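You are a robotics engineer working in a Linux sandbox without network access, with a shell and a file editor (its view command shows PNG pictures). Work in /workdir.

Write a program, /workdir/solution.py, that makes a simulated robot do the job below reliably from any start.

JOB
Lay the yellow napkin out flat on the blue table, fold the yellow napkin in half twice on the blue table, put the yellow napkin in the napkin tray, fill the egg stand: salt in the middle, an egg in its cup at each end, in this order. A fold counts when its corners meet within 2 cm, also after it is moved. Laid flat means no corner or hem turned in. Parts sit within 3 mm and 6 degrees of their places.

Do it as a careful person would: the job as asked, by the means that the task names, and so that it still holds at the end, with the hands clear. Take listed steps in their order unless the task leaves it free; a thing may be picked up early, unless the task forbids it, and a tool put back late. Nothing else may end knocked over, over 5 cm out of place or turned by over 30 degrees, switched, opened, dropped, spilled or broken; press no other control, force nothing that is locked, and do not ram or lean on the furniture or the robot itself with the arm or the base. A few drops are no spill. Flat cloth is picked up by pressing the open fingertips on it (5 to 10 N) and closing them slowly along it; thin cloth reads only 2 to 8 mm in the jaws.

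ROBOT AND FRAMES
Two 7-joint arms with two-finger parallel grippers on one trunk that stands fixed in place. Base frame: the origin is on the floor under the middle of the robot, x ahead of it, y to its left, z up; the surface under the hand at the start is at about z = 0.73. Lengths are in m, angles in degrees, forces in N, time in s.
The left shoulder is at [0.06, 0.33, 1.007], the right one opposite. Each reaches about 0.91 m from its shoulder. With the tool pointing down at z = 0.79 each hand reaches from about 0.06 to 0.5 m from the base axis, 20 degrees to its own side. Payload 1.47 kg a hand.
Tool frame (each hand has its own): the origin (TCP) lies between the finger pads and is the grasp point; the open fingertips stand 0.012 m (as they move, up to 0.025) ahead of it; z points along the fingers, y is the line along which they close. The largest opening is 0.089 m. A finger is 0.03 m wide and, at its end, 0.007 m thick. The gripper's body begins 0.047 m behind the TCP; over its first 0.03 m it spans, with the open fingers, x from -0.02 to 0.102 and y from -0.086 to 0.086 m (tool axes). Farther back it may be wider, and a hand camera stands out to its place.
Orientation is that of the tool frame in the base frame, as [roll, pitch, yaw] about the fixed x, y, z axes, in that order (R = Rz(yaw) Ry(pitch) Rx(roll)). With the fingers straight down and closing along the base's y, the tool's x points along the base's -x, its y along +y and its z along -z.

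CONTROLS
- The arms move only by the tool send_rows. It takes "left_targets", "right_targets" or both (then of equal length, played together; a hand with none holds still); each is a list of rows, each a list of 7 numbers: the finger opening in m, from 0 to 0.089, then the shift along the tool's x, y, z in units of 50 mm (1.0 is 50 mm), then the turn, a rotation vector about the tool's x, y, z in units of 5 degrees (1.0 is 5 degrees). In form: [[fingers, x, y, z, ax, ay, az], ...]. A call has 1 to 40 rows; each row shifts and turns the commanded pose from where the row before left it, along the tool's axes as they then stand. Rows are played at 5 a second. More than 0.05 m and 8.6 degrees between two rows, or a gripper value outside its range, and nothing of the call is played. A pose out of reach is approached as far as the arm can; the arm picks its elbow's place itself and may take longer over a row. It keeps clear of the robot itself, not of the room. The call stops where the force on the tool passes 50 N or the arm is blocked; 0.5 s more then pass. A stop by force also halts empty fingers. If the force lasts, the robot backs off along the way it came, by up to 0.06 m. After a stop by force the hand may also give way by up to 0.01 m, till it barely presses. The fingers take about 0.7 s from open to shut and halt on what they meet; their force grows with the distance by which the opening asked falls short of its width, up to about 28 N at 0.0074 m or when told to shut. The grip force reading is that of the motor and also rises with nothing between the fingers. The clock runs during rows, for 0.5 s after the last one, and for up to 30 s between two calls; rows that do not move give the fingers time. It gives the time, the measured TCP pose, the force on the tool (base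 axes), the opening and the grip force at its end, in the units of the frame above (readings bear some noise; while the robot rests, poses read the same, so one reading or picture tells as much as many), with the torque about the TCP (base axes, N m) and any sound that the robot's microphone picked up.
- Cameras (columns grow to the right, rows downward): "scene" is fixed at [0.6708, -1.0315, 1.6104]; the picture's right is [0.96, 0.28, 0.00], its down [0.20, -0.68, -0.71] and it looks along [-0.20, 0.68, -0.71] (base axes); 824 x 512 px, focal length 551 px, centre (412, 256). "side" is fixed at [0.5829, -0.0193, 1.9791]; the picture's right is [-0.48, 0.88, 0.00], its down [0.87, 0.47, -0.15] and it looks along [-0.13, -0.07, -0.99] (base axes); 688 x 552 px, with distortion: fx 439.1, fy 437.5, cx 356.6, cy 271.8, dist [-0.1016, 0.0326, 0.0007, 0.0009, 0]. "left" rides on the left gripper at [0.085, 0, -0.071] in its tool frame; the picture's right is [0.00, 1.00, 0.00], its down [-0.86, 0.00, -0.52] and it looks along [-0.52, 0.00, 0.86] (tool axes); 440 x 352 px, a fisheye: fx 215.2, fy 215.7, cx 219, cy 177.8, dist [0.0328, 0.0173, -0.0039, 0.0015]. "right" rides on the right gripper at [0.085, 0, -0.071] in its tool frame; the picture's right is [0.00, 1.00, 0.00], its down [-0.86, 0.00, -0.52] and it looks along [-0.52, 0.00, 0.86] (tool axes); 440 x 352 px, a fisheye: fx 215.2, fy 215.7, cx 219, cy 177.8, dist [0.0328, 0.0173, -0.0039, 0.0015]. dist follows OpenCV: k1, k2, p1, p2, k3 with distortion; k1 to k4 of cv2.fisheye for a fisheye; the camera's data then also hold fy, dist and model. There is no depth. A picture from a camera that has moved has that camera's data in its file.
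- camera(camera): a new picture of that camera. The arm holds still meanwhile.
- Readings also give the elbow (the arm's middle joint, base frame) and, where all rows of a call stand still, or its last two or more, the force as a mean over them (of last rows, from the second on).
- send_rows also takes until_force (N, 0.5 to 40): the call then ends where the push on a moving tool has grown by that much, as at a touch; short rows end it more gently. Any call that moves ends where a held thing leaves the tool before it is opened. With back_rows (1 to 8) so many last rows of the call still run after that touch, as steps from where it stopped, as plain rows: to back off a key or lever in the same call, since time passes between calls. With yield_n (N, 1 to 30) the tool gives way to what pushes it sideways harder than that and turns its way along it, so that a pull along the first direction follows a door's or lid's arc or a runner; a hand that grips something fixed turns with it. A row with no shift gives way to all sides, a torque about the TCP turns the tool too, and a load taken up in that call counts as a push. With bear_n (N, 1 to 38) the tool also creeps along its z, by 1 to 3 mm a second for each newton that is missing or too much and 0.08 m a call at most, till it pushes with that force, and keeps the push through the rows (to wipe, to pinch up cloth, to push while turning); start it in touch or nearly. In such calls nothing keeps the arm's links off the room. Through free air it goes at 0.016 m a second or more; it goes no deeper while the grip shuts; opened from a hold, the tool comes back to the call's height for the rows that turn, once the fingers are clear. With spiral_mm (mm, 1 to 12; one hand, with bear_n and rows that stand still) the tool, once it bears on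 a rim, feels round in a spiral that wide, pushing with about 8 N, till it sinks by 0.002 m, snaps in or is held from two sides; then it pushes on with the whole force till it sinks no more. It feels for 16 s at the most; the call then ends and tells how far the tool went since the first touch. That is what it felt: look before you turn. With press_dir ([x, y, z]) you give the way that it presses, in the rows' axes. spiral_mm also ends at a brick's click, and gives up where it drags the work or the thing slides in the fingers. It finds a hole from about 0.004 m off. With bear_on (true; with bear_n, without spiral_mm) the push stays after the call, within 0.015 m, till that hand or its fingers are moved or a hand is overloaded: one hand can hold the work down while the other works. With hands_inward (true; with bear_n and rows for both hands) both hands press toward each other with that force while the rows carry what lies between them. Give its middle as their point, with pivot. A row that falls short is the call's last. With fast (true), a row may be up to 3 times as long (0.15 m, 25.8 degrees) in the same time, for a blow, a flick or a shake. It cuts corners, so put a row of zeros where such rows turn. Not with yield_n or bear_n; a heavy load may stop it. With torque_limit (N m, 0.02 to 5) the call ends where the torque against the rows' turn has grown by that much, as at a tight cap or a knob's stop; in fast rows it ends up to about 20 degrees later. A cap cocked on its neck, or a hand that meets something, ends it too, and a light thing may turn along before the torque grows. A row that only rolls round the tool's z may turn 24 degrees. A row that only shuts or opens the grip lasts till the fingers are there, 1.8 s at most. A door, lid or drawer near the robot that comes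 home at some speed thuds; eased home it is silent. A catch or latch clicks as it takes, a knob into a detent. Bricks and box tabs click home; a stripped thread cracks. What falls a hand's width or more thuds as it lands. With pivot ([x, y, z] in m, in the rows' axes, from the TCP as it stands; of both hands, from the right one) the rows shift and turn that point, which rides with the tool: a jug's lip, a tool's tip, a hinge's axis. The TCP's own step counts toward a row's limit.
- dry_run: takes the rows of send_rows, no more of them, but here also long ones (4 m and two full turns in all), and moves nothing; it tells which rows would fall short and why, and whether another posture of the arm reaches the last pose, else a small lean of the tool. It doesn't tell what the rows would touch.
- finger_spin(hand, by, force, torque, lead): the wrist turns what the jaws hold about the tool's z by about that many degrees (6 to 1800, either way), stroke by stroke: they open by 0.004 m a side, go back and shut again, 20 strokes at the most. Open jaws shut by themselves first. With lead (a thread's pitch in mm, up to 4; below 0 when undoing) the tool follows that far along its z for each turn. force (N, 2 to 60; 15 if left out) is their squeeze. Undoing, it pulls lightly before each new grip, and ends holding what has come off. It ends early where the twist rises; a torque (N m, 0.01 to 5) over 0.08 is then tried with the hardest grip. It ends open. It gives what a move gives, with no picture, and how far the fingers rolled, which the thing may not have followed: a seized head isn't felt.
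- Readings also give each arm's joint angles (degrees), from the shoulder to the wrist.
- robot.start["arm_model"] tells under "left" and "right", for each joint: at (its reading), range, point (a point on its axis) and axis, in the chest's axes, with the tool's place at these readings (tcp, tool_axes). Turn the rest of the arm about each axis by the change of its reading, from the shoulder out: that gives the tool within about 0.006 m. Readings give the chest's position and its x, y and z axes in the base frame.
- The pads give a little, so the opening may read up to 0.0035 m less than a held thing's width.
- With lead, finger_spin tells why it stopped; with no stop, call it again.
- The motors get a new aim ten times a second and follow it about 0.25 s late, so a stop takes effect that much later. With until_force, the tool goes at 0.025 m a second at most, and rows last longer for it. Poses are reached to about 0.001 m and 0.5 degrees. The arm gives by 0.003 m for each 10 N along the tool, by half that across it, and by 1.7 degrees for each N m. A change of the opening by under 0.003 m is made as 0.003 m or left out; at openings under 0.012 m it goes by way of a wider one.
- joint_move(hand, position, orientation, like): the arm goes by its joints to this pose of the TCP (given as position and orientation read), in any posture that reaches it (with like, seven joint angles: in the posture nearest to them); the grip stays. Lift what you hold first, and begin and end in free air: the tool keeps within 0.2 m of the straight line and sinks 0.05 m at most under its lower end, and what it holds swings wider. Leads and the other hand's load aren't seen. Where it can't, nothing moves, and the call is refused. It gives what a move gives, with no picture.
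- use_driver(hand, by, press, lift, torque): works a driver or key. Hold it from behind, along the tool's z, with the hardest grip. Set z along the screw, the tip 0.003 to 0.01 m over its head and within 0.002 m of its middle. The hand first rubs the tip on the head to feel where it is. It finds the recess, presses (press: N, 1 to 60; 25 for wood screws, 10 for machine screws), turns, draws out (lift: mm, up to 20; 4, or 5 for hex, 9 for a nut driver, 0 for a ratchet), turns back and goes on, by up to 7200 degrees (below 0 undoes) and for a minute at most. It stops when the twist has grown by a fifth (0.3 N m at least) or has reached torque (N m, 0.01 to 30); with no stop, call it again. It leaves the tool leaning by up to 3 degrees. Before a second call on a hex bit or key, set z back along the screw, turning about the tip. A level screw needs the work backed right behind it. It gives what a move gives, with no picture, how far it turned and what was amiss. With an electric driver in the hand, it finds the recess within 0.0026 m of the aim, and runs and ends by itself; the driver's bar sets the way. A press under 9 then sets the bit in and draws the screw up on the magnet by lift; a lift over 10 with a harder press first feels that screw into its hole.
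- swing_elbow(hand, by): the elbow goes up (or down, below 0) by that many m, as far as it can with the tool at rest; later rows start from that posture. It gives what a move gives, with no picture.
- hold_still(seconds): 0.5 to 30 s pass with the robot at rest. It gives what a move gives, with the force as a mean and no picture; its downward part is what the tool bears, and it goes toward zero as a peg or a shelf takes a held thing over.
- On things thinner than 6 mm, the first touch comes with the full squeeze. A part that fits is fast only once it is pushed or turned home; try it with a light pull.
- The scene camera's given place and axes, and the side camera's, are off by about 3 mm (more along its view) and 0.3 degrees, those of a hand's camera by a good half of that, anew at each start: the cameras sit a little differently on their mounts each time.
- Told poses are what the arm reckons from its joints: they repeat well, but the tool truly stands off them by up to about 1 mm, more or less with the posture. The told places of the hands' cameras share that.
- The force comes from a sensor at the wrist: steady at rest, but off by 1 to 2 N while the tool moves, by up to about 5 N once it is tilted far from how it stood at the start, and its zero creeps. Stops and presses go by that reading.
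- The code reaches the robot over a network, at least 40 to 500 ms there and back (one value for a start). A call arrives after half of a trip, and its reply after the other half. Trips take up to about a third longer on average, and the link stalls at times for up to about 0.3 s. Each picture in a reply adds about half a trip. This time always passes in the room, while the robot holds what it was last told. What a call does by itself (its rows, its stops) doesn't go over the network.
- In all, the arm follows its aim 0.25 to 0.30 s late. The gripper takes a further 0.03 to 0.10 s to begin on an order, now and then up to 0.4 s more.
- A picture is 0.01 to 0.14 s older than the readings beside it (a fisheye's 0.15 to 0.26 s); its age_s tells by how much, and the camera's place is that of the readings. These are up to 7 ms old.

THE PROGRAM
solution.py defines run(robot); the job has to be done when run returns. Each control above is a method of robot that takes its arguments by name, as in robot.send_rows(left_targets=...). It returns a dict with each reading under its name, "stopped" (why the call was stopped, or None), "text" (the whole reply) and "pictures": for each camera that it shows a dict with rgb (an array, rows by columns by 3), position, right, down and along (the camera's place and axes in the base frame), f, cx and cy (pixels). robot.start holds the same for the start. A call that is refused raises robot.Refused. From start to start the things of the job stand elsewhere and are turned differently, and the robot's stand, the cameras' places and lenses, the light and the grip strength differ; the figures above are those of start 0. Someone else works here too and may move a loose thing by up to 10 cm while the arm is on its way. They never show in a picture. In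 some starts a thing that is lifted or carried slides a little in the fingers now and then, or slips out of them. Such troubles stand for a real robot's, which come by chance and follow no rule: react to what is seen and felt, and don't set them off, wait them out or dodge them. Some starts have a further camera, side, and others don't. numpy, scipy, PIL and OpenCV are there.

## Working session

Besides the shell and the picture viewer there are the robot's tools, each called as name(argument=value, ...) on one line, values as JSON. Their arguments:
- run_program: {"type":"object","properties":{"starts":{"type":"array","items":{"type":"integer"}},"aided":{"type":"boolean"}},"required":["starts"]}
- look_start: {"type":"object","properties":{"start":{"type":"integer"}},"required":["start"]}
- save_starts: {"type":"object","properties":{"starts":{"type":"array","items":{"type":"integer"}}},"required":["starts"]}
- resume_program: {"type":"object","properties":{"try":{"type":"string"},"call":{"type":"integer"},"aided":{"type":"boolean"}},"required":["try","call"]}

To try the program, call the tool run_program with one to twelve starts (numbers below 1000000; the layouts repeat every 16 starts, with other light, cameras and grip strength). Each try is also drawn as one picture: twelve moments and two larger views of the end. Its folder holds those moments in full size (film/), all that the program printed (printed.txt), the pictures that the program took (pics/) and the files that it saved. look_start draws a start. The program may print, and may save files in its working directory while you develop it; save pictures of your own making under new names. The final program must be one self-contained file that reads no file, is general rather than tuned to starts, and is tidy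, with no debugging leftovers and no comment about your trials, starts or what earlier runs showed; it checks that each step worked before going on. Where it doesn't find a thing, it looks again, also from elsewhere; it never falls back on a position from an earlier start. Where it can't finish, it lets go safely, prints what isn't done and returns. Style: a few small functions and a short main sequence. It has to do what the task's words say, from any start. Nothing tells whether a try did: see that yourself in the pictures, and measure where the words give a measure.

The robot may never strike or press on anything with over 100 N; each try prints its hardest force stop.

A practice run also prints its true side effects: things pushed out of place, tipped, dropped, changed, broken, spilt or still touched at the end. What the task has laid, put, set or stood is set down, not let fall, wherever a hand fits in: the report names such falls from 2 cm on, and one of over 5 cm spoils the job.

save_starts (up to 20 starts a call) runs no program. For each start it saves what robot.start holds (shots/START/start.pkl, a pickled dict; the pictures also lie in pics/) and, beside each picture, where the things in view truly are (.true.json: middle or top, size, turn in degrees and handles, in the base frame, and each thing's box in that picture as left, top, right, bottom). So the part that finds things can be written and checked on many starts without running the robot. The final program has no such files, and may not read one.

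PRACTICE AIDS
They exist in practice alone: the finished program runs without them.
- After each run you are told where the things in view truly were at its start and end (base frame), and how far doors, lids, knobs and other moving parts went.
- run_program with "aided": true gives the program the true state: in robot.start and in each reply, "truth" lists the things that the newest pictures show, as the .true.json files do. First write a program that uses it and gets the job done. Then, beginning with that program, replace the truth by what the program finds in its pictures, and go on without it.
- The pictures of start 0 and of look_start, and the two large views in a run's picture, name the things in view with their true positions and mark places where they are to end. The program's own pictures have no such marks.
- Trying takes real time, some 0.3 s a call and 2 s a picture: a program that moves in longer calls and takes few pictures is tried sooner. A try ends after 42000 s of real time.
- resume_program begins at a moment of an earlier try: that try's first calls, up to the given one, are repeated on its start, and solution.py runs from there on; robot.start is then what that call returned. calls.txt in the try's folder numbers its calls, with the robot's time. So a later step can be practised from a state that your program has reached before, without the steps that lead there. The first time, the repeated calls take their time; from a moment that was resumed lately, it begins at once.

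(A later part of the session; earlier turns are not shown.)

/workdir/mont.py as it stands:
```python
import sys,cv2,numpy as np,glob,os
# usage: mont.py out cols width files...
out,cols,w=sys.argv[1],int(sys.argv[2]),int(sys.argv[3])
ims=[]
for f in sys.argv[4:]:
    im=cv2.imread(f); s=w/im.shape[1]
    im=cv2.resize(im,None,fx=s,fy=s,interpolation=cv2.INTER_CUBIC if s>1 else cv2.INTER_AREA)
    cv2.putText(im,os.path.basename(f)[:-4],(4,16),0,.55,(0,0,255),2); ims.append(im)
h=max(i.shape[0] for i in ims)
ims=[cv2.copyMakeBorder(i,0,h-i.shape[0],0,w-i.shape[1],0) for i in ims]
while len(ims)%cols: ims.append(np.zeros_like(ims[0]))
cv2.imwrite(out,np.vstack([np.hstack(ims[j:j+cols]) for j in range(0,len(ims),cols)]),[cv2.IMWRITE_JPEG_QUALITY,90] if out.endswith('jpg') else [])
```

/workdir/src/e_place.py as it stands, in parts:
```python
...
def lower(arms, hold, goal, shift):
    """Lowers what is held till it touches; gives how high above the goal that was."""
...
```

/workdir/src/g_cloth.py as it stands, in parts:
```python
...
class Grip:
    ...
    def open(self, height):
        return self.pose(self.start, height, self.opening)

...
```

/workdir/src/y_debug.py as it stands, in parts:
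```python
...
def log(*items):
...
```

```bash
cd /workdir; cat > dev/f1e.py <<'E'
import sys,re,ast,glob,numpy as np
def own(l): return np.array(ast.literal_eval(re.search(r'own=(\[\[.*?\]\])',l).group(1)))*1000
def U(v): return v/np.linalg.norm(v)
F=lambda v:''.join('%4.0f'%x for x in v); A=[]
print('per side (L|R): held-corner z before; lower z at look; seen-true lower(along); tips-lower(look); lower drag(along,lat); held-tips; top-lower (along,lat,z top,z low); after slide top-lower')
for d in sorted(sum([glob.glob('runs/%s_start*'%a) for a in sys.argv[1:]],[])):
    L=open(d+'/log.txt').read().split('\n')
    fs=[i for i,l in enumerate(L) if 'FOLD out' in l and 'lane' in l]
    for n,(f,g) in enumerate(zip(fs,fs[1:]+[len(L)])):
        al=lambda key:[i for i in range(f,g) if key in L[i]]
        if not al('TRUTH released') or not al('TRUTH look'): continue
        B=own(L[al('TRUTH before')[0]]); H=own(L[al('TRUTH hung')[0]]); k=al('TRUTH look')[0]; K=own(L[k]); R=own(L[al('TRUTH released')[0]])
        S=own(L[al('TRUTH slid')[0]]) if al('TRUTH slid') else R*np.nan
        T=np.array(ast.literal_eval(re.search(r'tips (\[\[.*?\]\])',L[al(' tips ')[0]]).group(1)))*1000
        seen=[float(x)*1000 for x in re.findall(r'-?\d+\.\d+',L[k-1].split('expected')[0])[1:]]; seen=np.reshape(seen,(2,2)) if len(seen)==4 else np.full((2,2),np.nan)
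        o=np.argsort(-H[:,2]); N,Fa=(sorted(p,key=lambda j:-H[j,1]) for p in (o[:2],o[2:]))
        u=U((T[0]-T[1])[:2]); w=np.array([u[1],-u[0]]); M=np.c_[w,u]
        u2=U((S[N[0]]+S[Fa[0]]-S[N[1]]-S[Fa[1]])[:2]); M2=np.c_[[u2[1],-u2[0]],u2]
        row=[];s='%s %3s %d'%(d[5:8],d.split('start')[1],n)
        for j in (0,1):
            a,b=N[j],Fa[j]
            v=[B[a,2]-731,B[b,2]-731,K[b,2]-731,(seen[j]-K[b,:2])@w,(T[j]-K[b])[:2]@w,*((R[b]-K[b])[:2]@M),(R[a]-T[j])[:2]@w,*((R[a]-R[b])[:2]@M),R[a,2]-731,R[b,2]-731,*((S[a]-S[b])[:2]@M2)]
            row+=v; s+=' |'+F(v[:3])+' ;'+F(v[3:5])+' ;'+F(v[5:8])+' ;'+F(v[8:12])+' ;'+F(v[12:])
        print(s); A.append(row)
A=np.array(A)
for f,nm in ((np.nanmedian,'median   '),(np.nanstd,'sd       ')):
    m=f(A,0); print(nm+''.join(' |'+F(v[:3])+' ;'+F(v[3:5])+' ;'+F(v[5:8])+' ;'+F(v[8:12])+' ;'+F(v[12:]) for v in (m[:14],m[14:])))
E
python3 dev/f1e.py 060; python3 dev/f1e.py 058 | tail -32
```

```text
per side (L|R): held-corner z before; lower z at look; seen-true lower(along); tips-lower(look); lower drag(along,lat); held-tips; top-lower (along,lat,z top,z low); after slide top-lower
060 176 0 |   7   0   4 ;   1  23 ;  -1  -0 -22 ;   2  -6  17   2 ;   2  -6 |   0  12   0 ;   0  23 ;   0   0 -34 ; -11  -0   0   0 ;  -7  -0
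060 176 1 |   0   9   5 ;   0  23 ;   0  -1 -38 ; -15  -8   1   6 ; -27  -6 |   0   5   0 ;  -2  20 ;  -1  -0 -20 ;   1  -3   1   0 ;  -0  -2
060 178 0 |   0  13   0 ;  -3  19 ;  -1  -1 -30 ; -10  -0  -1   0 ; -21  -1 |   3  11   0 ;   0  22 ;   0   0 -35 ; -13  -4   1   0 ;  -7  -3
060 179 0 |   0  10   0 ;   1  22 ;  -1   0 -30 ;  -7   1   0   0 ; -18  -3 |   0  14   0 ;   1  24 ;  -1   0 -36 ; -11  -3   0   0 ;  -1  -3
060 180 0 |   0  12   0 ;  -0  22 ;   1   0 -36 ; -15 -13   0   0 ; -24 -12 |   7  12   0 ;   2  25 ;   0  -1 -35 ; -10  -3  11   0 ;  -9  -4
060 182 0 |   1   0   4 ;   1  23 ;   0   0 -34 ; -11 -10   8   4 ; -12  -9 |   3   2   0 ;   0  23 ;   0   0 -38 ; -15   7   0   2 ;  -9   6
060 184 0 |   0  17   0 ;   2  24 ;  -1   0 -25 ;   0   3   1   0 ;  -8   4 |   0  17   0 ;  -0  22 ;  -0  -1 -29 ;  -7  -2   0   0 ;  -1  -2
060 184 1 |   0  11   0 ;   0  22 ;   0   0 -26 ;  -4 -14   0   0 ;  -7 -14 |   0  12   0 ;  -2  20 ;   0  -1 -22 ;  -2  -3   1   0 ;  -2  -2
060 185 0 |   0  12   0 ;   2  24 ;   0   1 -39 ; -14  -5   0   0 ; -16  -4 |   9   0  11 ;  -1  21 ;  -6   0 -45 ; -17  17   0   5 ; -16  17
060 185 1 |   2  12   0 ;  -1  21 ;  -3  -1 -26 ;  -2 -11   3   0 ;  -0 -11 |   5   0  16 ;  -1  21 ;  -6  -2 -51 ; -23   9  10  12 ; -24  10
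060 187 0 |   3   8   0 ;  -5  17 ;   0   1 -34 ; -17  -3   3  -1 ; -16  -5 |   0   4   5 ;   1  23 ;   0   0 -39 ; -16   1   0   4 ; -16   1
060 187 1 |   0  12   0 ;  -2  20 ;  -1  -0 -47 ; -26  -6   5   0 ; -28  -4 |   0   6   5 ;  -1  22 ;  -1  -1 -30 ;  -7  11   0   5 ;  -3  11
060 188 0 |   0   0   7 ; -10  12 ;  -2   3 -18 ;  -4   8  10   2 ;  -3   9 |   0   8   0 ;   2  24 ;  -3  -0 -24 ;   2  -7   1   0 ;   2  -6
060 190 0 |   0   5   5 ;  -2  21 ;  -1   0 -28 ;  -6  -4   0   5 ;  -6  -3 |   6   4   7 ;  -3  20 ;  -2   0 -25 ;  -3  -9   4   7 ;  -2  -8
060 190 1 |   9  12   0 ;  -0  22 ;  -1   0 -30 ;  -7 -13  12   0 ; -10 -12 |   4  15   0 ;  -1  21 ;  -0  -2 -44 ; -23   8   0   0 ; -24   9
060 191 0 |   0   0   7 ;  -4  18 ;  -1  -0 -36 ; -17   2   0   7 ; -24   2 |   0   0  18 ;  -3  19 ;  -8  -2 -22 ;   5  -5   8  11 ;   6  -4
060 191 1 |  11  11   0 ;  -0  21 ;   0   0 -20 ;   2  -4  14   0 ;   2  -4 |   6   9   0 ;  -1  21 ; -10   1 -31 ;  -0  -2  14   0 ;  -1  -2
median    |   0  11   0 ;  -0  22 ;  -1   0 -30 ;  -7  -5   1   0 ; -12  -4 |   0   8   0 ;  -1  22 ;  -1  -0 -34 ; -10  -2   1   0 ;  -3  -2
sd        |   3   5   3 ;   3   3 ;   1   1   7 ;   7   6   6   2 ;  10   6 |   3   5   6 ;   1   2 ;   3   1   9 ;   8   7   5   4 ;   8   7
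058 144 1 |   1   0  13 ;  -5  19 ;  -1  -1 -17 ;   3  -3   9  11 ;   4  -2 |   5  12   0 ;  -1  14 ; -13  -4 -15 ;  12   4  13   0 ;  11   5
058 145 0 |   2  13   9 ;   0  24 ;   1  -1 -19 ;   4   5   7   9 ;   4   7 |   0   4   3 ;  -3  12 ; -15  -5 -17 ;  10   1   4   2 ;   9   3
058 145 1 |   0  14   0 ;  -1  23 ;   2  -1 -23 ;  -2  -0   5   0 ;   0   1 |   0  18   0 ;   1  15 ; -13  -4 -15 ;  13   2   6   0 ;  13   3
058 145 2 |   0   0   3 ;  -1  24 ;  -4   2 -17 ;  11  -8  10   3 ;  12  -7 |   0   0   8 ;  -0  14 ;  -3  -0 -23 ;  -6  -5   8   7 ;  -7  -5
058 147 0 |   1   0  12 ;   0  25 ;   5  -5 -12 ;   7  -0   1  12 ;   7   0 |   8   1  10 ;  -5   9 ; -22  -6 -13 ;  18   9  11  11 ;  18   8
058 147 1 |  12  10   0 ;   1  26 ; -10   2 -10 ;  26  -7  27   0 ;  27  -3 |   4  11   2 ;  -1  14 ;   0  -1 -25 ; -11   9  19   2 ; -13   9
058 148 0 |   4   0  18 ;   1  25 ;  -1  -2 -25 ;   1   2  20  17 ;   0   3 |   0   0   9 ;  -1  14 ; -17  -7 -22 ;   9   5   2   5 ;   9   6
058 149 0 |   0  12   0 ;  -2  22 ;  -3  -0 -12 ;  13   1   3   0 ;   2  -0 |   0  10   0 ;  -0  15 ; -10  -3 -19 ;   6  -1   2   0 ;   6  -0
058 151 0 |   4   4   0 ;  -2  23 ;  -7   2 -30 ;   0 -18  14   0 ;   1 -16 |   0  12   0 ;   1  16 ;  -5  -0 -24 ;  -3   4   2   0 ;  -2   4
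058 152 0 |   7   6   4 ;   0  25 ;  -2   1 -17 ;  10  -7  11   1 ; nan nan |   5   0   7 ;  -0  15 ;   0  -2 -18 ;  -3   3   4   6 ; nan nan
058 152 1 |  10  18   0 ;   5  30 ;  -7  -0 -11 ;  26  12   8   0 ;  27  12 |   6   8   0 ;  -1  15 ; -40  -2 -13 ;  42  11  22   0 ;  38  12
058 152 2 |   8   1   7 ;  -2  22 ;   4  -6 -16 ;   3  -3  13   6 ;   4  -2 |   6   5   8 ;   2  16 ; -18  -7 -11 ;  23   8   8   8 ;  22  10
058 152 3 |   0   5   0 ;   1  26 ;   0   0 -23 ;   3   5   3   0 ;   2   5 |   0   6   8 ;  -3  12 ; -12  -2  -1 ;  23   3   6   1 ;  23   3
058 154 0 |   0   0   9 ;  -2  22 ;   1  -1 -23 ;  -3  -2   3   9 ;  -1  -1 |   3   0   8 ;  -6   8 ; -17  -3 -12 ;  13  14  17   7 ;  13  14
058 154 1 |   6   5   5 ;   4  27 ;   1   0 -24 ;   2  13  10   2 ;   2  13 |   0   0  13 ;  -5  10 ; -11  -3 -21 ;   0  17   6  13 ;   1  18
058 154 2 |   0  14   0 ;  -1  23 ;  -1   0 -19 ;   5  -5   7   0 ;   9  -5 |   6   9   0 ;  -2  12 ;  -3  -1 -12 ;   3   1  19   0 ;   3   3
058 155 0 |   0   0   8 ;  -3  22 ;  -1   1 -15 ;   8   3   2   5 ;   7   5 |   0   5   5 ;  -2  13 ; -11  -4 -16 ;   8  -2   3   0 ;   8  -1
058 155 1 |   7   8   0 ;   1  26 ;   1  -0 -26 ;  -1   1   9   0 ;  -1   1 |  19   0   8 ;  -2  12 ;  -6  -3 -20 ;  -3  22  19   8 ;  -3  23
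058 155 2 |   0   2   8 ;  -3  21 ;   0   0   1 ;  22  -2   7  10 ;  24  -1 |   0   0   2 ;  -1  13 ; -20   1 -15 ;  18  -2   8   3 ;  17  -1
058 155 3 |  10  18   0 ; nan  28 ;  -4   4  -6 ;  26 -16  19   0 ;  25 -17 |   2   1  10 ; nan  51 ;  -0   1 -36 ;  15  -4   4  10 ;  14  -3
058 156 0 |   3   0  16 ;  -4  20 ;   1   1 -24 ;  -6  -6   9   9 ;  -4  -6 |   0   9   7 ;   2  17 ; -18  -4 -16 ;  19   5  11   7 ;  19   6
058 156 1 |  11   4   1 ;  -0  24 ;   0   0 -25 ;  -0  -1  14   1 ;  -7  -6 |   0   9   5 ;   3  17 ;  -1   1 -20 ;  -2   0   6   0 ;  -3   1
058 156 2 |   0   2  11 ;  -1  23 ;  -1   2 -20 ;   4   8  13  10 ;   5   8 |   0   0   2 ;   2  17 ;  -8  -0  -7 ;  18  -1   0   0 ;  17  -1
058 157 0 |   0  10   0 ;   1  24 ;   0   1 -19 ;   5  -0   1   0 ;   6  -1 |   0  11   0 ;  -1  14 ;  -7  -2 -18 ;   3   7   2   0 ;   4   7
058 157 1 |   8   9   0 ; nan  51 ;   2  -2  28 ;  77   7  12   0 ;  79  11 |  13   6   6 ; nan   8 ; -21  -4  -4 ;  25  10  23   7 ;  26  11
058 159 0 |   3   8   0 ;  -1  24 ;  -2  -1 -21 ;   5  -0   6   0 ;   7   1 |   6   6   0 ;  -3  12 ;  -9  -3 -15 ;   6   5  10   0 ;   6   6
058 159 1 |   1  17  11 ;  -3  21 ;   4  -4 -22 ;  -5   6  16  11 ; nan nan |   0   8   7 ;  -5   9 ; -23  -4  -9 ;  23  19   1   5 ; nan nan
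058 159 2 |   4   5   6 ;  -1  23 ;   3  -6 -25 ;  -5   3  14   8 ; nan nan |   0   6   8 ;  -6   8 ; -27  -6 -29 ;   6  14   5   8 ; nan nan
058 159 3 |   2   9   0 ;   3  28 ;   4  -1 -22 ;   2   9  17   0 ;   4  10 |   0  15   0 ;  -5  10 ; -26  -3 -15 ;  21  11   1  -6 ;  23  11
058 159 4 |   0  12  -4 ; nan  20 ;   0   0 -17 ;   3  -8   0  -3 ; nan nan |   4   0  15 ; nan   3 ; -23   5  -7 ;  20 -20  14  -8 ; nan nan
median    |   2   5   1 ;  -1  24 ;   0  -0 -19 ;   3  -0   9   1 ;   4  -0 |   0   6   5 ;  -1  14 ; -12  -3 -16 ;  10   5   6   2 ;   9   6
sd        |   4   6   6 ;   2   5 ;   3   2  10 ;  15   7   6   5 ;  16   7 |   4   5   4 ;   2   8 ;   9   3   7 ;  11   8   7   5 ;  11   6
```

```bash
cd /workdir; cat > dev/f2e.py <<'E'
import sys,re,ast,glob,numpy as np
def own(l): return np.array(ast.literal_eval(re.search(r'own=(\[\[.*?\]\])',l).group(1)))*1000
F=lambda v:''.join('%4.0f'%x for x in v); A=[]
print('FR-NR (x,y,z) at: before | shut | hung | look | released || NL-FL y: before, hung, look, released || seen y - NL y, NR-tip y at look; final')
for d in sorted(sum([glob.glob('runs/%s_start*'%a) for a in sys.argv[1:]],[])):
    L=open(d+'/log.txt').read().split('\n')
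    fs=[i for i,l in enumerate(L) if 'FOLD out' in l and 'lane' in l]
    for n,(f,g) in enumerate(zip(fs,fs[1:]+[len(L)])):
        al=lambda key:[i for i in range(f,g) if key in L[i]]
        if len(al('TRUTH released'))!=2: continue
        H=own(L[al('TRUTH hung')[0]]); o=np.argsort(-H[:,2]); (NL,NR),(FL,FR)=(sorted(p,key=lambda j:-H[j,1]) for p in (o[:2],o[2:]))
        St=[own(L[al('TRUTH '+k)[-1]]) for k in ('before','shut','hung','look','released')]
        D=np.linalg.norm(St[-1][:,None]-St[-1],axis=-1).max()
        print('%s %3s %d'%(d[5:8],d.split('start')[1],n),'|'.join(F(s[FR]-s[NR]) for s in St),'||',F([(s[NL]-s[FL])[1] for s in St]),'||',F((St[-1][NR]-St[-1][NL])[:2]),'%4.0f'%D, re.search(r'span (\S+)',L[al('FOLD out')[-1]]).group(1))
E
python3 dev/f2e.py 060;  python3 dev/f2e.py 058
```

```text
FR-NR (x,y,z) at: before | shut | hung | look | released || NL-FL y: before, hung, look, released || seen y - NL y, NR-tip y at look; final
060 176 0    9 -14 -17|   1 -11  -5|  -4 -10  -3|   0 -10  -5|   0 -18   0 ||    1   2  11  15  15 ||  -17 -21   43 0.087
060 176 1   13  -5  -9|   1 -11  -8|  -6 -11  -6|  -1 -10  -8|   1  -9   0 ||   22  22  21  24  22 ||  -23 -24   41 0.088
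060 178 0   18 -18 -14|   1 -31 -25| -16 -31 -20|   1 -31 -26|  10 -36  -5 ||   20  20  12  24  25 ||   -3   0   38 0.090
060 179 0    1  -1   4|   3  -1  -1|   2  -1  -2|   3  -1  -1|  -3 -22   0 ||   14  14  24  22  29 ||   -4   9   39 0.089
060 180 0   11 -10 -10|   3 -11  -9|  -5 -11  -9|   2 -12 -10|   0 -15  -6 ||   23  23  20  34  30 ||   -5   6   38 0.088
060 182 0   13 -23 -17|  16 -26 -19|  -1 -26 -24|  15 -27 -19|  13 -15  -4 ||   12  12  17  18  18 ||  -16 -10   25 0.098
060 184 0    9 -12  -7|  17  -7  -5|   9  -7 -15|  16  -7  -6|  15 -26   0 ||    4   4   9   7   7 ||   -9  -5   33 0.086
060 184 1   17  -4  -1|  19  -6  -4|  11  -5 -16|  20  -5  -4|  18 -14  -9 ||    6   6   1   3   1 ||  -21  -1   25 0.086
060 185 0  -21 -19  -1| -19 -20  -8| -20 -19   7| -19 -20  -6| -23 -31   3 ||   15  15  24  32  30 ||   23  21   60 0.085
060 185 1   -4 -25 -20| -13 -33 -21| -23 -34  -7| -12 -35 -19|  -8 -42  -2 ||    0   0   9   1   0 ||    0  16   43 0.096
060 187 0   -3 -18   4|  -3 -15 -10|  -9 -15  -6|  -2 -16  -9|   3 -13   7 ||   15  15  22  42  44 ||  -21  -7   46 0.083
060 187 1   -6  -4 -12| -11  -9   0|  -9 -10   8| -13 -10   1| -15 -25   3 ||   28  28  34  32  30 ||   12  21   53 0.083
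060 190 0    5   0   7|  12 -10  -7|   3 -10 -13|  11 -10  -7|   3 -19   7 ||    5   5  -2  13  14 ||   -2   7   24 0.074
060 190 1    8 -23 -16|  -3 -19 -50| -44-197-158| 100-182 -76| 126-200  45 ||   10  10 101  98  99 ||   13  38  241 0.097
060 191 0    1  12   6|   7  12   8|   9  12   3|   6  12   8|   2  12   3 ||   23  23  20  30  45 ||  -12 -13   46 0.072
060 191 1    4  -1 -11|   1   1  -2|  -4   2   0|  -3   1  -2|  -3  -1  -9 ||   -2  -2  -8 -11 -12 ||    4  20   24 0.087
FR-NR (x,y,z) at: before | shut | hung | look | released || NL-FL y: before, hung, look, released || seen y - NL y, NR-tip y at look; final
058 144 0    4   5 -10|  -4   1   0|  -4   1   3|  -5   1   0|  -2   6  -2 ||   -2  -2   6   8   8 ||   -6  -7    9 0.081
058 144 1   21  12 -18|  13   3  -6|   4   3 -14|  14   3  -7|  26   6  -1 ||   -3  -3   6   4   3 ||  -13 -11   27 0.088
058 145 0    1   8  -9|  -6   1   0|  -7   1   6|  -9   1   0|  -4   4  -2 ||   -4  -4  -7   9   6 ||    1  -1   15 0.080
058 145 1    8  13 -17|  -3   1   1|  -3   2   4|  -5   2   1|  -1   5  -8 ||    1   1   3   9   6 ||  -11 -16   20 0.080
058 145 2    5  -7  -1|   5 -12  -9|  -4 -13 -10|   3 -12 -10|   1  -5   0 ||  -12 -12 -27 -24 -22 ||   -4  31   33 0.085
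058 147 0    9  23 -16|   3  29 -48| -59-141-154|  83  23 -75| 122 -16   0 ||   -7  -7 142 229 230 ||   21 -25  286 0.084
058 147 1   15 -18 -12|  17 -14 -21|  -2 -14 -28|  14 -14 -22|  14 -11 -11 ||  -26 -27  -9   2   1 ||   -6  -5   22 0.091
058 148 0   -4   7   1|  -7   2   1|  -6   2   7|  -8   3   2|  -3   3  -1 ||   -1  -1 -19   5   2 ||    1  -1   12 0.088
058 149 0    8  11 -15|   1   3   2|   2   3   0|   2   3   1|   0   2  -1 ||    0   0   7   7   4 ||   -8 -11   14 0.086
058 151 0   -4  -2  -2|  -3   1  -1|  -3   1   2|  -2   1   0|  -7   1   0 ||   -1  -1  -4  -1  -2 ||  -11   8   20 0.085
058 152 1   -3  38 -15|  -6  34  24|  10  36  21|  -5  35  22|  -7  42  -7 ||  -28 -28 -16 -13 -17 ||  -14 -30   49 0.099
058 152 2   -2  16 -21| -13  18  14|  -1  19  20| -13  19  15|  -9  20  -4 ||   -4  -4 -17   6   5 ||   -2 -21   23 0.086
058 152 3    7  25 -29|   0  17  12|   7  18  10|   0  17  12|  -4  30  -4 ||   -3  -3  -1  12  12 ||   -5 -36   36 0.079
058 154 0   -8  16 -19|  -7  13  10|   2  13  12|  -6  13  11|   0  25   1 ||    1   1  11  31  31 ||   -3 -31   40 0.088
058 154 1  -10   6 -16| -13   4   6|  27  51 111| -71  49  80| -85  55   2 ||   -2  -3 -13   3   4 ||  107  -1  107 0.080
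058 154 2   16  -1 -23|   0 -18 -16| -11 -18 -12|   0 -19 -16|   3  -9 -16 ||   -9  -9 -30 -18 -20 ||    8  28   34 0.084
058 155 0    9   7  -8|   2   1   0|   0   2   0|   1   1   1|   0   7  -5 ||   -8  -8  -2   9   8 ||   -9  -5   12 0.078
058 155 1  -19  -5 -32| -27  16   5| -17  15  23| -27  16   6| -23   7 -19 ||    2   2   4  25  26 ||   18  -7   37 0.075
058 155 2    8  15 -18|   4  12   8|   8  12   5|   3  12   9|   3  14  -2 ||  -24 -24 -29  -9  -8 ||  -34  -4   35 0.088
058 155 3   -1   8   3|   1   2   0|   0   2  -1|   0   1   0|  -2   2   0 ||  -24 -24 -22  -9 -11 ||   -9   5   18 0.089
058 156 0   -9  19  -4|  -2   9   8|   3  10   8|  -1  10   8|  -2  12  -1 ||    5   5   1  11  10 ||  -22 -21   33 0.086
058 156 1    4  -4  -2|  -7  -9  -9| -14 -11   1| -11  -9  -8|  -3  -7 -10 ||    7   7  12  29  29 ||   12   6   45 0.078
058 156 2    2  17  -4|  -1   2   0|  -2   2   2|  -4   1   0|  -1   2  -1 ||   -5  -5 -10   4   4 ||   -2   2   11 0.084
058 157 0   -2   5 -12|  -7   2   0|  -6   1   5|  -7   1   1|  -5   3  -5 ||   -5  -5  -2   4   6 ||  -10   2   16 0.074
058 157 1   -7  26 -15|  -7  23  11|  -3  25  11|  -9  25   9|  -4  25  -7 ||  -78 -78 -31 -20 -22 ||    4   7   33 0.082
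058 159 0   15   6 -16| -11  -3  -2|  -6  -6  11| -12  -6   4| -19   6 -12 ||   -8  -8 -14   4   2 ||    4  -1   23 0.080
058 159 3   -8  23  -9|  -7  22  17|   6  22  19|  -6  22  18| -14  32   4 ||   -5  -5   7  10  11 ||    3 -38   39 0.094
```

```bash
cd /workdir; ls runs/060_start184 | tr '\n' ' '; grep -n -E "view|FOLD" runs/060_start184/log.txt | cut -c1-60 | head -30
```

```text
calls.txt close_18.png close_34.png film film.png log.txt nap_02.png nap_03.png nap_04.png nap_05.png nap_06.png nap_07.png nap_08.png nap_11.png nap_12.png nap_13.png nap_17.png nap_19.png nap_20.png nap_21.png nap_22.png nap_23.png nap_24.png nap_27.png nap_28.png nap_29.png nap_33.png nap_35.png nap_36.png nap_37.png nap_38.png nap_39.png peek_14_lift.png peek_30_lift.png pics printed.txt shot_09_afterleft.png shot_10_afterright.png shot_15_afterleft.png shot_16_afterright.png shot_25_afterleft.png shot_26_afterright.png shot_31_afterleft.png shot_32_afterright.png solution.py thing_01.png 10:  41.8 view 2 0.198 [0.153, 0.092, 0.217, 0.136] [3.0, 0.
14:  55.6 view 3 0.198 [0.152, 0.093, 0.219, 0.137] [3.0, 0.
24:  81.7 view 4 0.498 [0.3, 0.259, 0.169, 0.254] [2.0, 62.0
34: 110.9 view 5 0.856 [0.324, 0.322, 0.244, 0.349] [11.0, 1
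39: 129.8 view 6 0.852 [0.324, 0.325, 0.245, 0.347] [13.0, 2
51: 162.3 view 7 1.017 [0.336, 0.334, 0.333, 0.333] [6.0, 4.
57: 179.4 view 8 1.025 [0.331, 0.336, 0.335, 0.335] [6.0, 3.
64: 186.3 FOLD out 0.040 lane [0.2685, -0.032] 0 span 0.290
80: 213.5 view 11 0.510 [0.336, 0.166, 0.343, 0.16] [1.0, 1.
86: 229.7 view 12 0.518 [0.167, 0.336, 0.166, 0.34] [1.0, 4.
92: 244.2 view 13 0.492 [0.173, 0.312, 0.165, 0.326] [11.0, 
97: 248.3 FOLD out 0.080 {'left': 48, 'right': 55} [0.2485, 
114: 279.5 view 17 0.261 [0.167, 0.171, 0.171, 0.167] [12.0,
127: 318.1 view 19 0.322 [0.152, 0.168, 0.356, 0.16] [7.0, 8
130: 318.1 UNFOLD 0.099 0.188
138: 347.6 view 20 0.377 [0.168, 0.342, 0.198, 0.158] [7.0, 
147: 376.1 view 21 0.958 [0.34, 0.315, 0.309, 0.331] [4.0, 1
156: 403.1 view 22 1.012 [0.338, 0.329, 0.325, 0.338] [7.0, 
162: 421.1 view 23 1.014 [0.335, 0.332, 0.327, 0.334] [6.0, 
170: 440.3 view 24 1.014 [0.332, 0.329, 0.329, 0.337] [6.0, 
174: 443.4 FOLD out 0.040 lane [0.2685, -0.032] 0 span 0.292
190: 470.7 view 27 0.521 [0.342, 0.165, 0.338, 0.169] [8.0, 
196: 487.0 view 28 0.516 [0.163, 0.336, 0.167, 0.341] [6.0, 
202: 499.1 view 29 0.491 [0.165, 0.328, 0.167, 0.314] [9.0, 
207: 503.0 FOLD out 0.080 {'left': 48, 'right': 55} [0.2485,
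224: 533.6 view 33 0.263 [0.166, 0.17, 0.17, 0.17] [3.0, 2.0
235: 569.0 view 35 0.462 [0.254, 0.207, 0.377, 0.166] [9.0, 
238: 569.0 UNFOLD 0.047 0.209
245: 596.9 view 36 0.577 [0.296, 0.388, 0.211, 0.179] [19.0,
254: 624.9 view 37 0.588 [0.292, 0.416, 0.225, 0.168] [9.0, 
```

```bash
cd /workdir; python3 mont.py v/m.jpg 3 560 runs/060_start184/close_18.png $(ls runs/060_start179/close_*.png | head -1) $(ls runs/060_start176/close_*.png | head -1) $(ls runs/060_start190/close_*.png | head -1) $(ls runs/060_start178/close_*.png | head -1) runs/060_start184/close_34.png runs/060_start184/shot_15_afterleft.png $(ls runs/060_start179/shot_*afterleft.png | sed -n 2p) $(ls runs/060_start176/shot_*afterleft.png | sed -n 2p); diff <(cat bak/058/*.py 2>/dev/null || cat bak/058/src/*.py) <(cat bak/060/*.py) | grep -c .
```

```text
225
```

View /workdir/v/m.jpg

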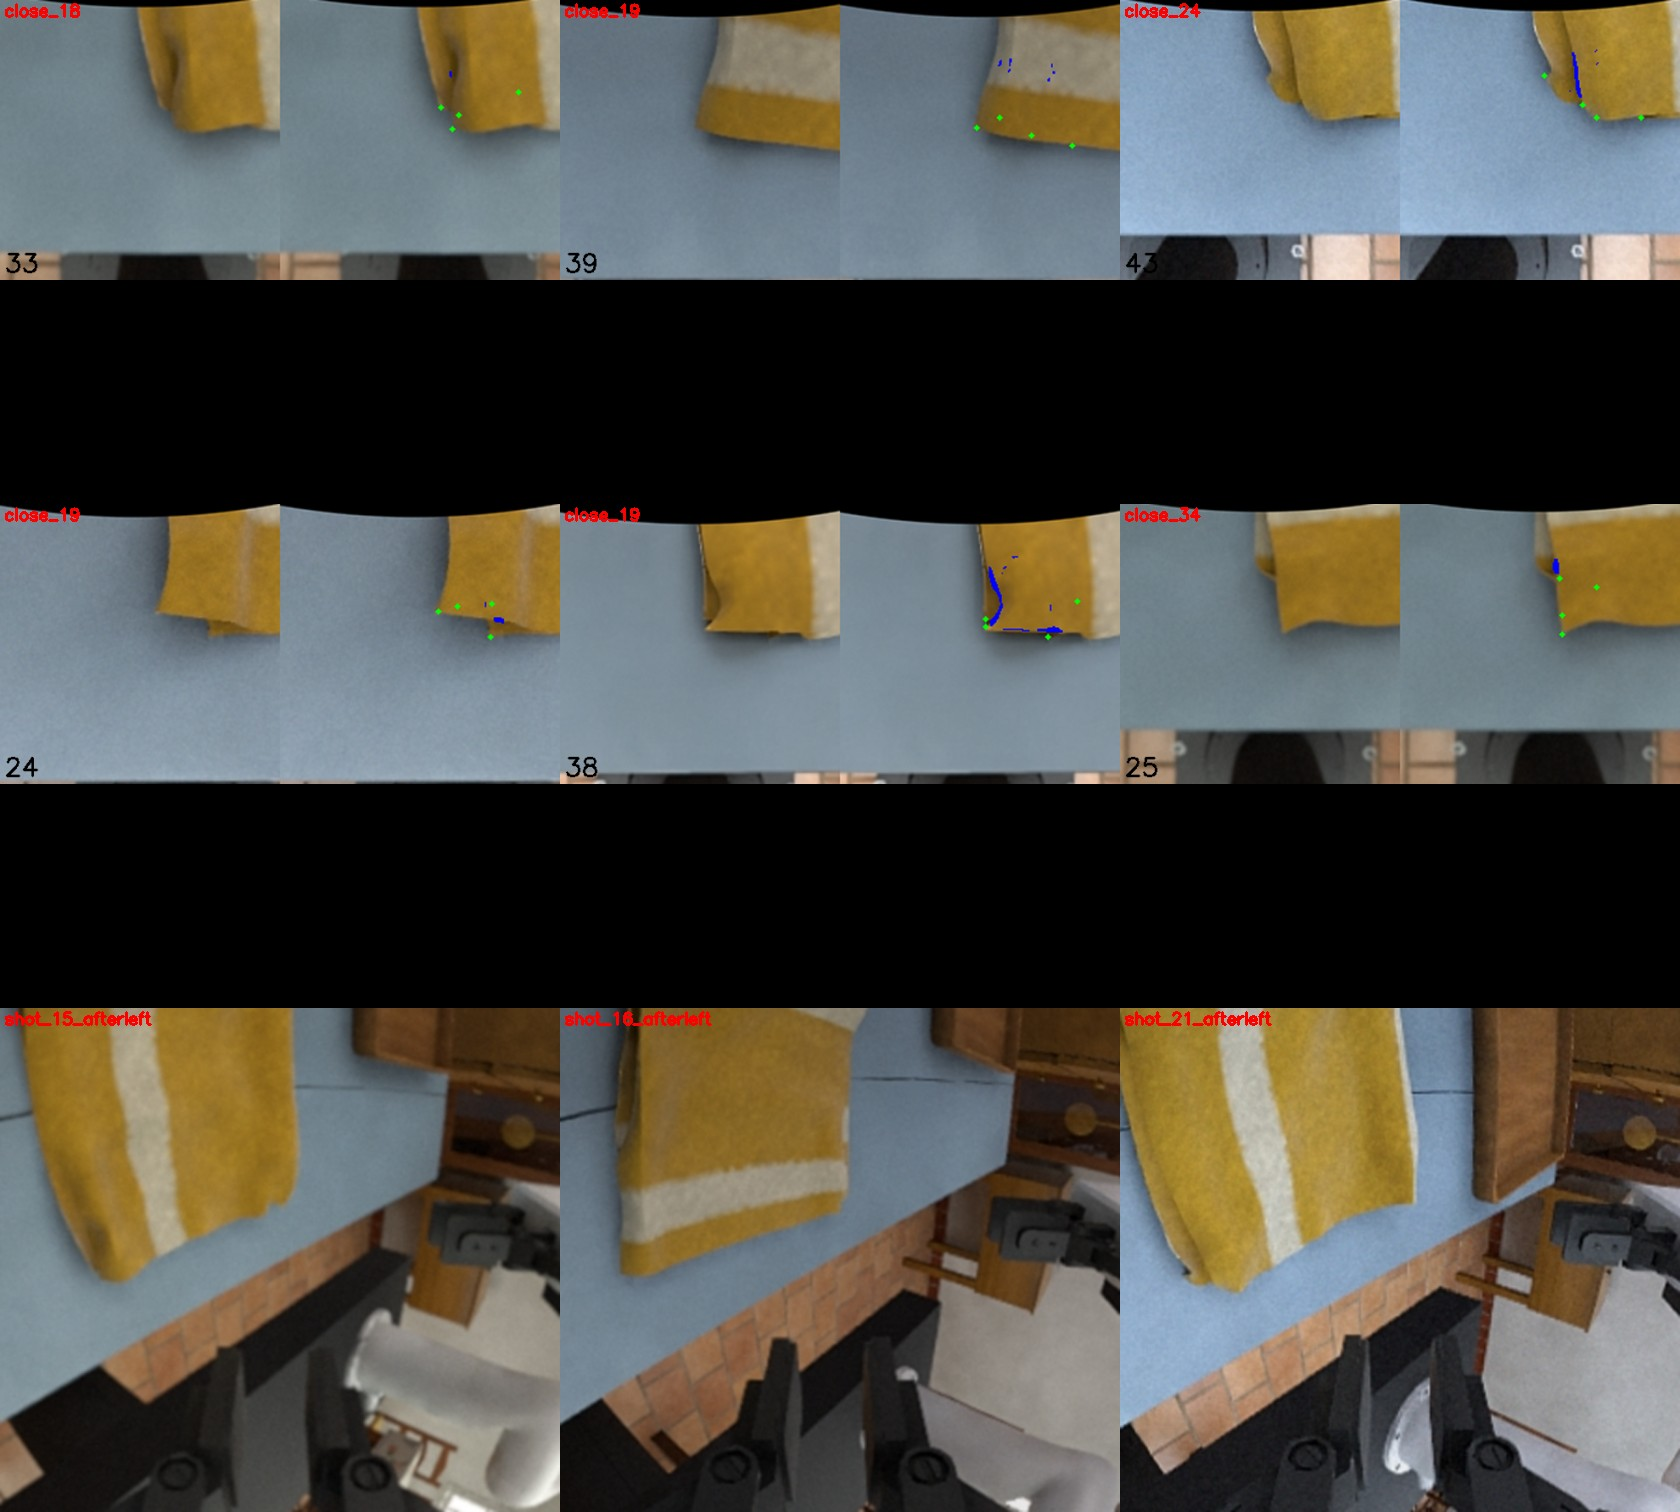

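```bash
cd /workdir; head -30 dev/r59b.py; python3 dev/r59b.py 2>&1 | tail -40 | cut -c1-200; python3 dev/r59.py 2>&1 | tail -32 | cut -c1-200
```

```text
import pickle,numpy as np
C=pickle.load(open('v/r59.pkl','rb')); F=lambda v:''.join('%4.0f'%x for x in v); U=lambda v:v/np.linalg.norm(v)
rows=[]
for c in C:
    for k,R in enumerate(c['reh']):
        if len(R['T'])<5 or len(R['tips'])<5: continue
        T=np.array(R['T']); tips=np.array(R['tips']); low=T[:,c['low']]; held=T[:,c['held']]
        if np.linalg.norm(held[2]-tips[2],axis=1).max()>45: continue
        a=U((low[0,0]-low[0,1])[:2]); M=np.array([[a[1],-a[0]],a]).T
        drag=(low[:,:,:2]-low[0,:,:2])@M
        vis={s:(v-low[s,:,:2])@M for s,v in R['seen'].items() if v is not None}
        a2=U((low[4,0]-low[4,1])[:2]); M2=np.array([[a2[1],-a2[0]],a2]).T
        aim=(tips[4,:,:2]-low[4,:,:2])@M2
        rows.append(dict(name=R['name'],d=c['d'],var=c['var'],k=k,drag=drag,vis=vis,aim=aim,yaw0=np.degrees(np.arctan2(a[1],a[0]))-90-R['yaw'],off=(low[0,:,:2]-R['exp']).mean(0)@M,z=low[:,:,2]-731,w=np.linalg.norm(low[0,0]-low[0,1]),span=c['span']))
for r in sorted(rows,key=lambda r:r['name']):
    print(r['name'],r['d'],r['var'],r['k'],'yaw%5.1f off'%r['yaw0']+F(r['off']),'| dragL'+F(r['drag'][1:,0,0]),' R'+F(r['drag'][1:,1,0]),' y'+F(r['drag'][1:,:,1].mean(1)),'| vis3',F(r['vis'][3].ravel()) if 3 in r['vis'] else ' '*16,'| aim',F(r['aim'][:,0]),F([r['aim'][:,1].mean()]),'z',F(r['z'][0]))
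for n in ('now','arc','low','far'):
    S=[r for r in rows if r['name']==n]
    print(n,len(S),'drag',np.round(np.mean([r['drag'][1:,:,0] for r in S],0).T,1).tolist(),'sd',np.round(np.std([r['drag'][4,:,0]-r['drag'][2,:,0] for r in S],0),1),'aim',np.round(np.mean([r['aim'][:,0] for r in S],0),1),np.round(np.std([r['aim'][:,0] for r in S],0),1),'lat',np.round([f([r['aim'][:,1].mean() for r in S]) for f in (np.mean,np.std)],1))
    for s in (0,2,3):
        V=np.array([r['vis'][s].ravel() for r in S if s in r['vis']]); print('   vis',s,len(V),np.round(np.median(V,0),1),np.round(V.std(0),1))
pickle.dump(rows,open('v/r59b.pkl','wb'))
low 165 C 1 yaw  1.0 off -13 -12 | dragL   1   1   1   1  R  -1  -1  -3 -10  y   0   0   0  -0 | vis3   -0  -0  -4   6 | aim   20  22    3 z    8   7
low 169 B 1 yaw  4.5 off  -2  -2 | dragL   0   0  -1  -3  R   0   0   0   0  y   0   0   0   0 | vis3   -1  -3  -0  -3 | aim   20  19   -5 z    4  12
low 169 A 1 yaw  2.1 off  27   4 | dragL   0   0  -1  -6  R   0   0   0   0  y   0   0   1   1 | vis3   -3  -6  -2  -3 | aim   22  17   -6 z   11  14
low 172 B 1 yaw -3.1 off  22  15 | dragL   0   0   0   0  R   0   0   0   0  y   0   0   0   0 | vis3   -0  -1   1   1 | aim   19  21   -2 z   11   0
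low 174 A 0 yaw  2.0 off   5 -23 | dragL   1   1   2   3  R  -2  -3  -9 -17  y   0  -0  -2  -3 | vis3    2   8   1  -2 | aim   20  28    4 z   10   0
low 174 B 1 yaw  0.0 off  20 -10 | dragL   0   0   0   1  R  -1  -1  -3 -11  y   0   0   0  -1 | vis3    2   9   1  -1 | aim   21  28    3 z    8   3
low 175 B 1 yaw  2.4 off  15  -5 | dragL   0   0   0  -2  R   0  -1  -1  -1  y   0   0   0   0 | vis3   -1  -2   2   0 | aim   21  22   -3 z    0   0
now 160 B 0 yaw -3.4 off  24  49 | dragL   0   0   0   0  R   0   0   0  -5  y   0   0   0  -2 | vis3                  | aim  -12  10  -47 z    3  16
now 161 A 1 yaw  2.8 off  22 -12 | dragL   0   0   0   0  R   0   0   0  -1  y   0   0   0   0 | vis3    0   0  -0   1 | aim   21  20   -1 z    0   0
now 161 A 1 yaw -1.0 off   9  -4 | dragL   3   3   3   3  R  -3  -3  -3  -9  y  -0  -0  -0  -1 | vis3   -0  -1  -1   3 | aim   20  25    0 z    7   1
now 161 A 0 yaw -0.5 off  16  -5 | dragL   1   1   1   1  R   0   0   0  -2  y   0   0   0  -0 | vis3   -1  -1  -0   4 | aim   19  21    0 z    7   2
now 161 C 1 yaw -0.7 off  24  14 | dragL  -1  -1  -1  -3  R   1   1   1   1  y   0   0   0   1 | vis3   -2  -2   0   1 | aim   20  20   -3 z    0   0
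now 162 A 1 yaw -1.6 off   6   6 | dragL   0   0   0   0  R   0   0   0  -1  y   0   0   0  -0 | vis3   -1  -2  -0  -2 | aim   18  20   -4 z    0   0
now 162 C 0 yaw  0.9 off -13 -13 | dragL   1   1   1   2  R   0   0  -5 -16  y  -0  -0   0  -1 | vis3   -0  -1  -1   1 | aim   19  29    1 z    1   0
now 165 B 0 yaw  2.6 off -12   3 | dragL  -1  -1  -1  -7  R   1   1   1   1  y   0   0   0   0 | vis3   -1  -1  -3   4 | aim   25  16   -1 z    3   9
now 166 A 0 yaw -2.1 off  13   1 | dragL   2   2   2   4  R  -3  -3  -7 -14  y  -1  -1  -1  -2 | vis3    2   0   1   3 | aim   21  27    1 z    0   6
now 166 A 1 yaw -0.9 off  17   7 | dragL   0   0   0   0  R   0   0   0   0  y   0   0   0   0 | vis3   -0  -3   3  -0 | aim   19  22   -3 z    0   0
now 166 B 1 yaw  1.2 off  -2 -21 | dragL   4   4   4   4  R  -2  -2  -3  -6  y   0   0  -0  -0 | vis3    3   1   1  -0 | aim   23  24   -0 z    0   2
now 167 C 0 yaw -1.2 off  24  16 | dragL   0   0  -4 -19  R   0   0   1  -0  y   0   0   2   5 | vis3   -0  -1  -1   4 | aim   34  21   -4 z    0  10
now 170 A 0 yaw -3.4 off  22  28 | dragL  -3  -3  -5 -10  R   1   1   1   2  y  -0  -0  -0   0 | vis3    0  -8   1  -2 | aim   24  20   -7 z    0   0
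now 174 A 1 yaw  2.2 off   3 -24 | dragL   4   4   5   6  R  -5  -5 -11 -18  y  -1  -1  -2  -5 | vis3    4   7   1  -2 | aim   22  27    4 z    6   0
now 174 A 1 yaw  1.7 off  16 -10 | dragL   0   0   0  -1  R   0   0   0   0  y   0   0   0   0 | vis3   -1  -3   0  -0 | aim   19  20   -3 z    7   0
now 174 A 0 yaw  2.8 off  14 -21 | dragL   0   0   0   0  R   0   0   0  -2  y   0   0   0  -0 | vis3   -1  -4  -0  -0 | aim   19  21   -2 z    7   0
now 175 C 0 yaw  4.3 off   7 -38 | dragL  10  10  13  16  R -12 -12 -27 -49  y  -1  -1  -2  -4 | vis3   -0  -1   2   1 | aim   18  42    3 z    0   0
now 17 drag [[1.2, 1.2, 1.0, -0.3], [-1.3, -1.3, -3.1, -7.0]] sd [5.2 9.3] aim [19.3 22.7] [8.6 6.4] lat [-3.8 11. ]
   vis 0 16 [-0.6 -1.1 -0.9  1.2] [2.3 2.1 2.7 1.8]
   vis 2 16 [-0.1 -1.2  0.1  0.7] [1.5 2.5 1.9 1.9]
   vis 3 16 [-0.3 -1.1  0.   0.7] [1.5 2.9 1.5 2.1]
arc 18 drag [[0.4, 0.5, 0.5, 0.3], [-1.5, -1.5, -1.6, -2.2]] sd [0.8 2.2] aim [19.9 20.9] [1.5 2.2] lat [-2.1  1.8]
   vis 0 18 [-0.7 -1.7 -0.1  0.5] [2.6 2.8 2.4 1.5]
   vis 2 18 [-0.2 -1.5  0.8  0.1] [1.8 2.9 1.5 1.5]
   vis 3 18 [-0.2 -1.8  0.8  0.1] [1.7 3.4 1.3 1.7]
low 12 drag [[0.3, 0.3, -0.0, -0.6], [-0.5, -0.7, -2.8, -7.1]] sd [2.1 6.2] aim [20.1 23.3] [1.  4.2] lat [-0.7  3.6]
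   vis 0 12 [-0.6 -1.  -1.8  0.8] [2.6 3.6 3.  2.1]
   vis 2 12 [-0.6 -1.3 -0.5  0.7] [1.7 4.  2.2 2.5]
   vis 3 12 [-0.2 -1.6 -0.1  0.3] [1.3 4.2 1.6 2.9]
far 16 drag [[1.4, 1.4, 1.4, 0.9], [-1.0, -1.0, -2.0, -5.0]] sd [0.9 5.6] aim [17.3 21.8] [8.8 4.7] lat [-4.5 12.3]
   vis 0 15 [-1.5 -1.7 -2.1  0.5] [2.5 1.7 4.1 2.3]
   vis 2 15 [-0.1 -1.9 -0.4  0.6] [1.2 1.8 2.4 2. ]
   vis 3 15 [-0.7 -1.6  0.1  0.4] [1.  2.2 1.9 2.2]
```

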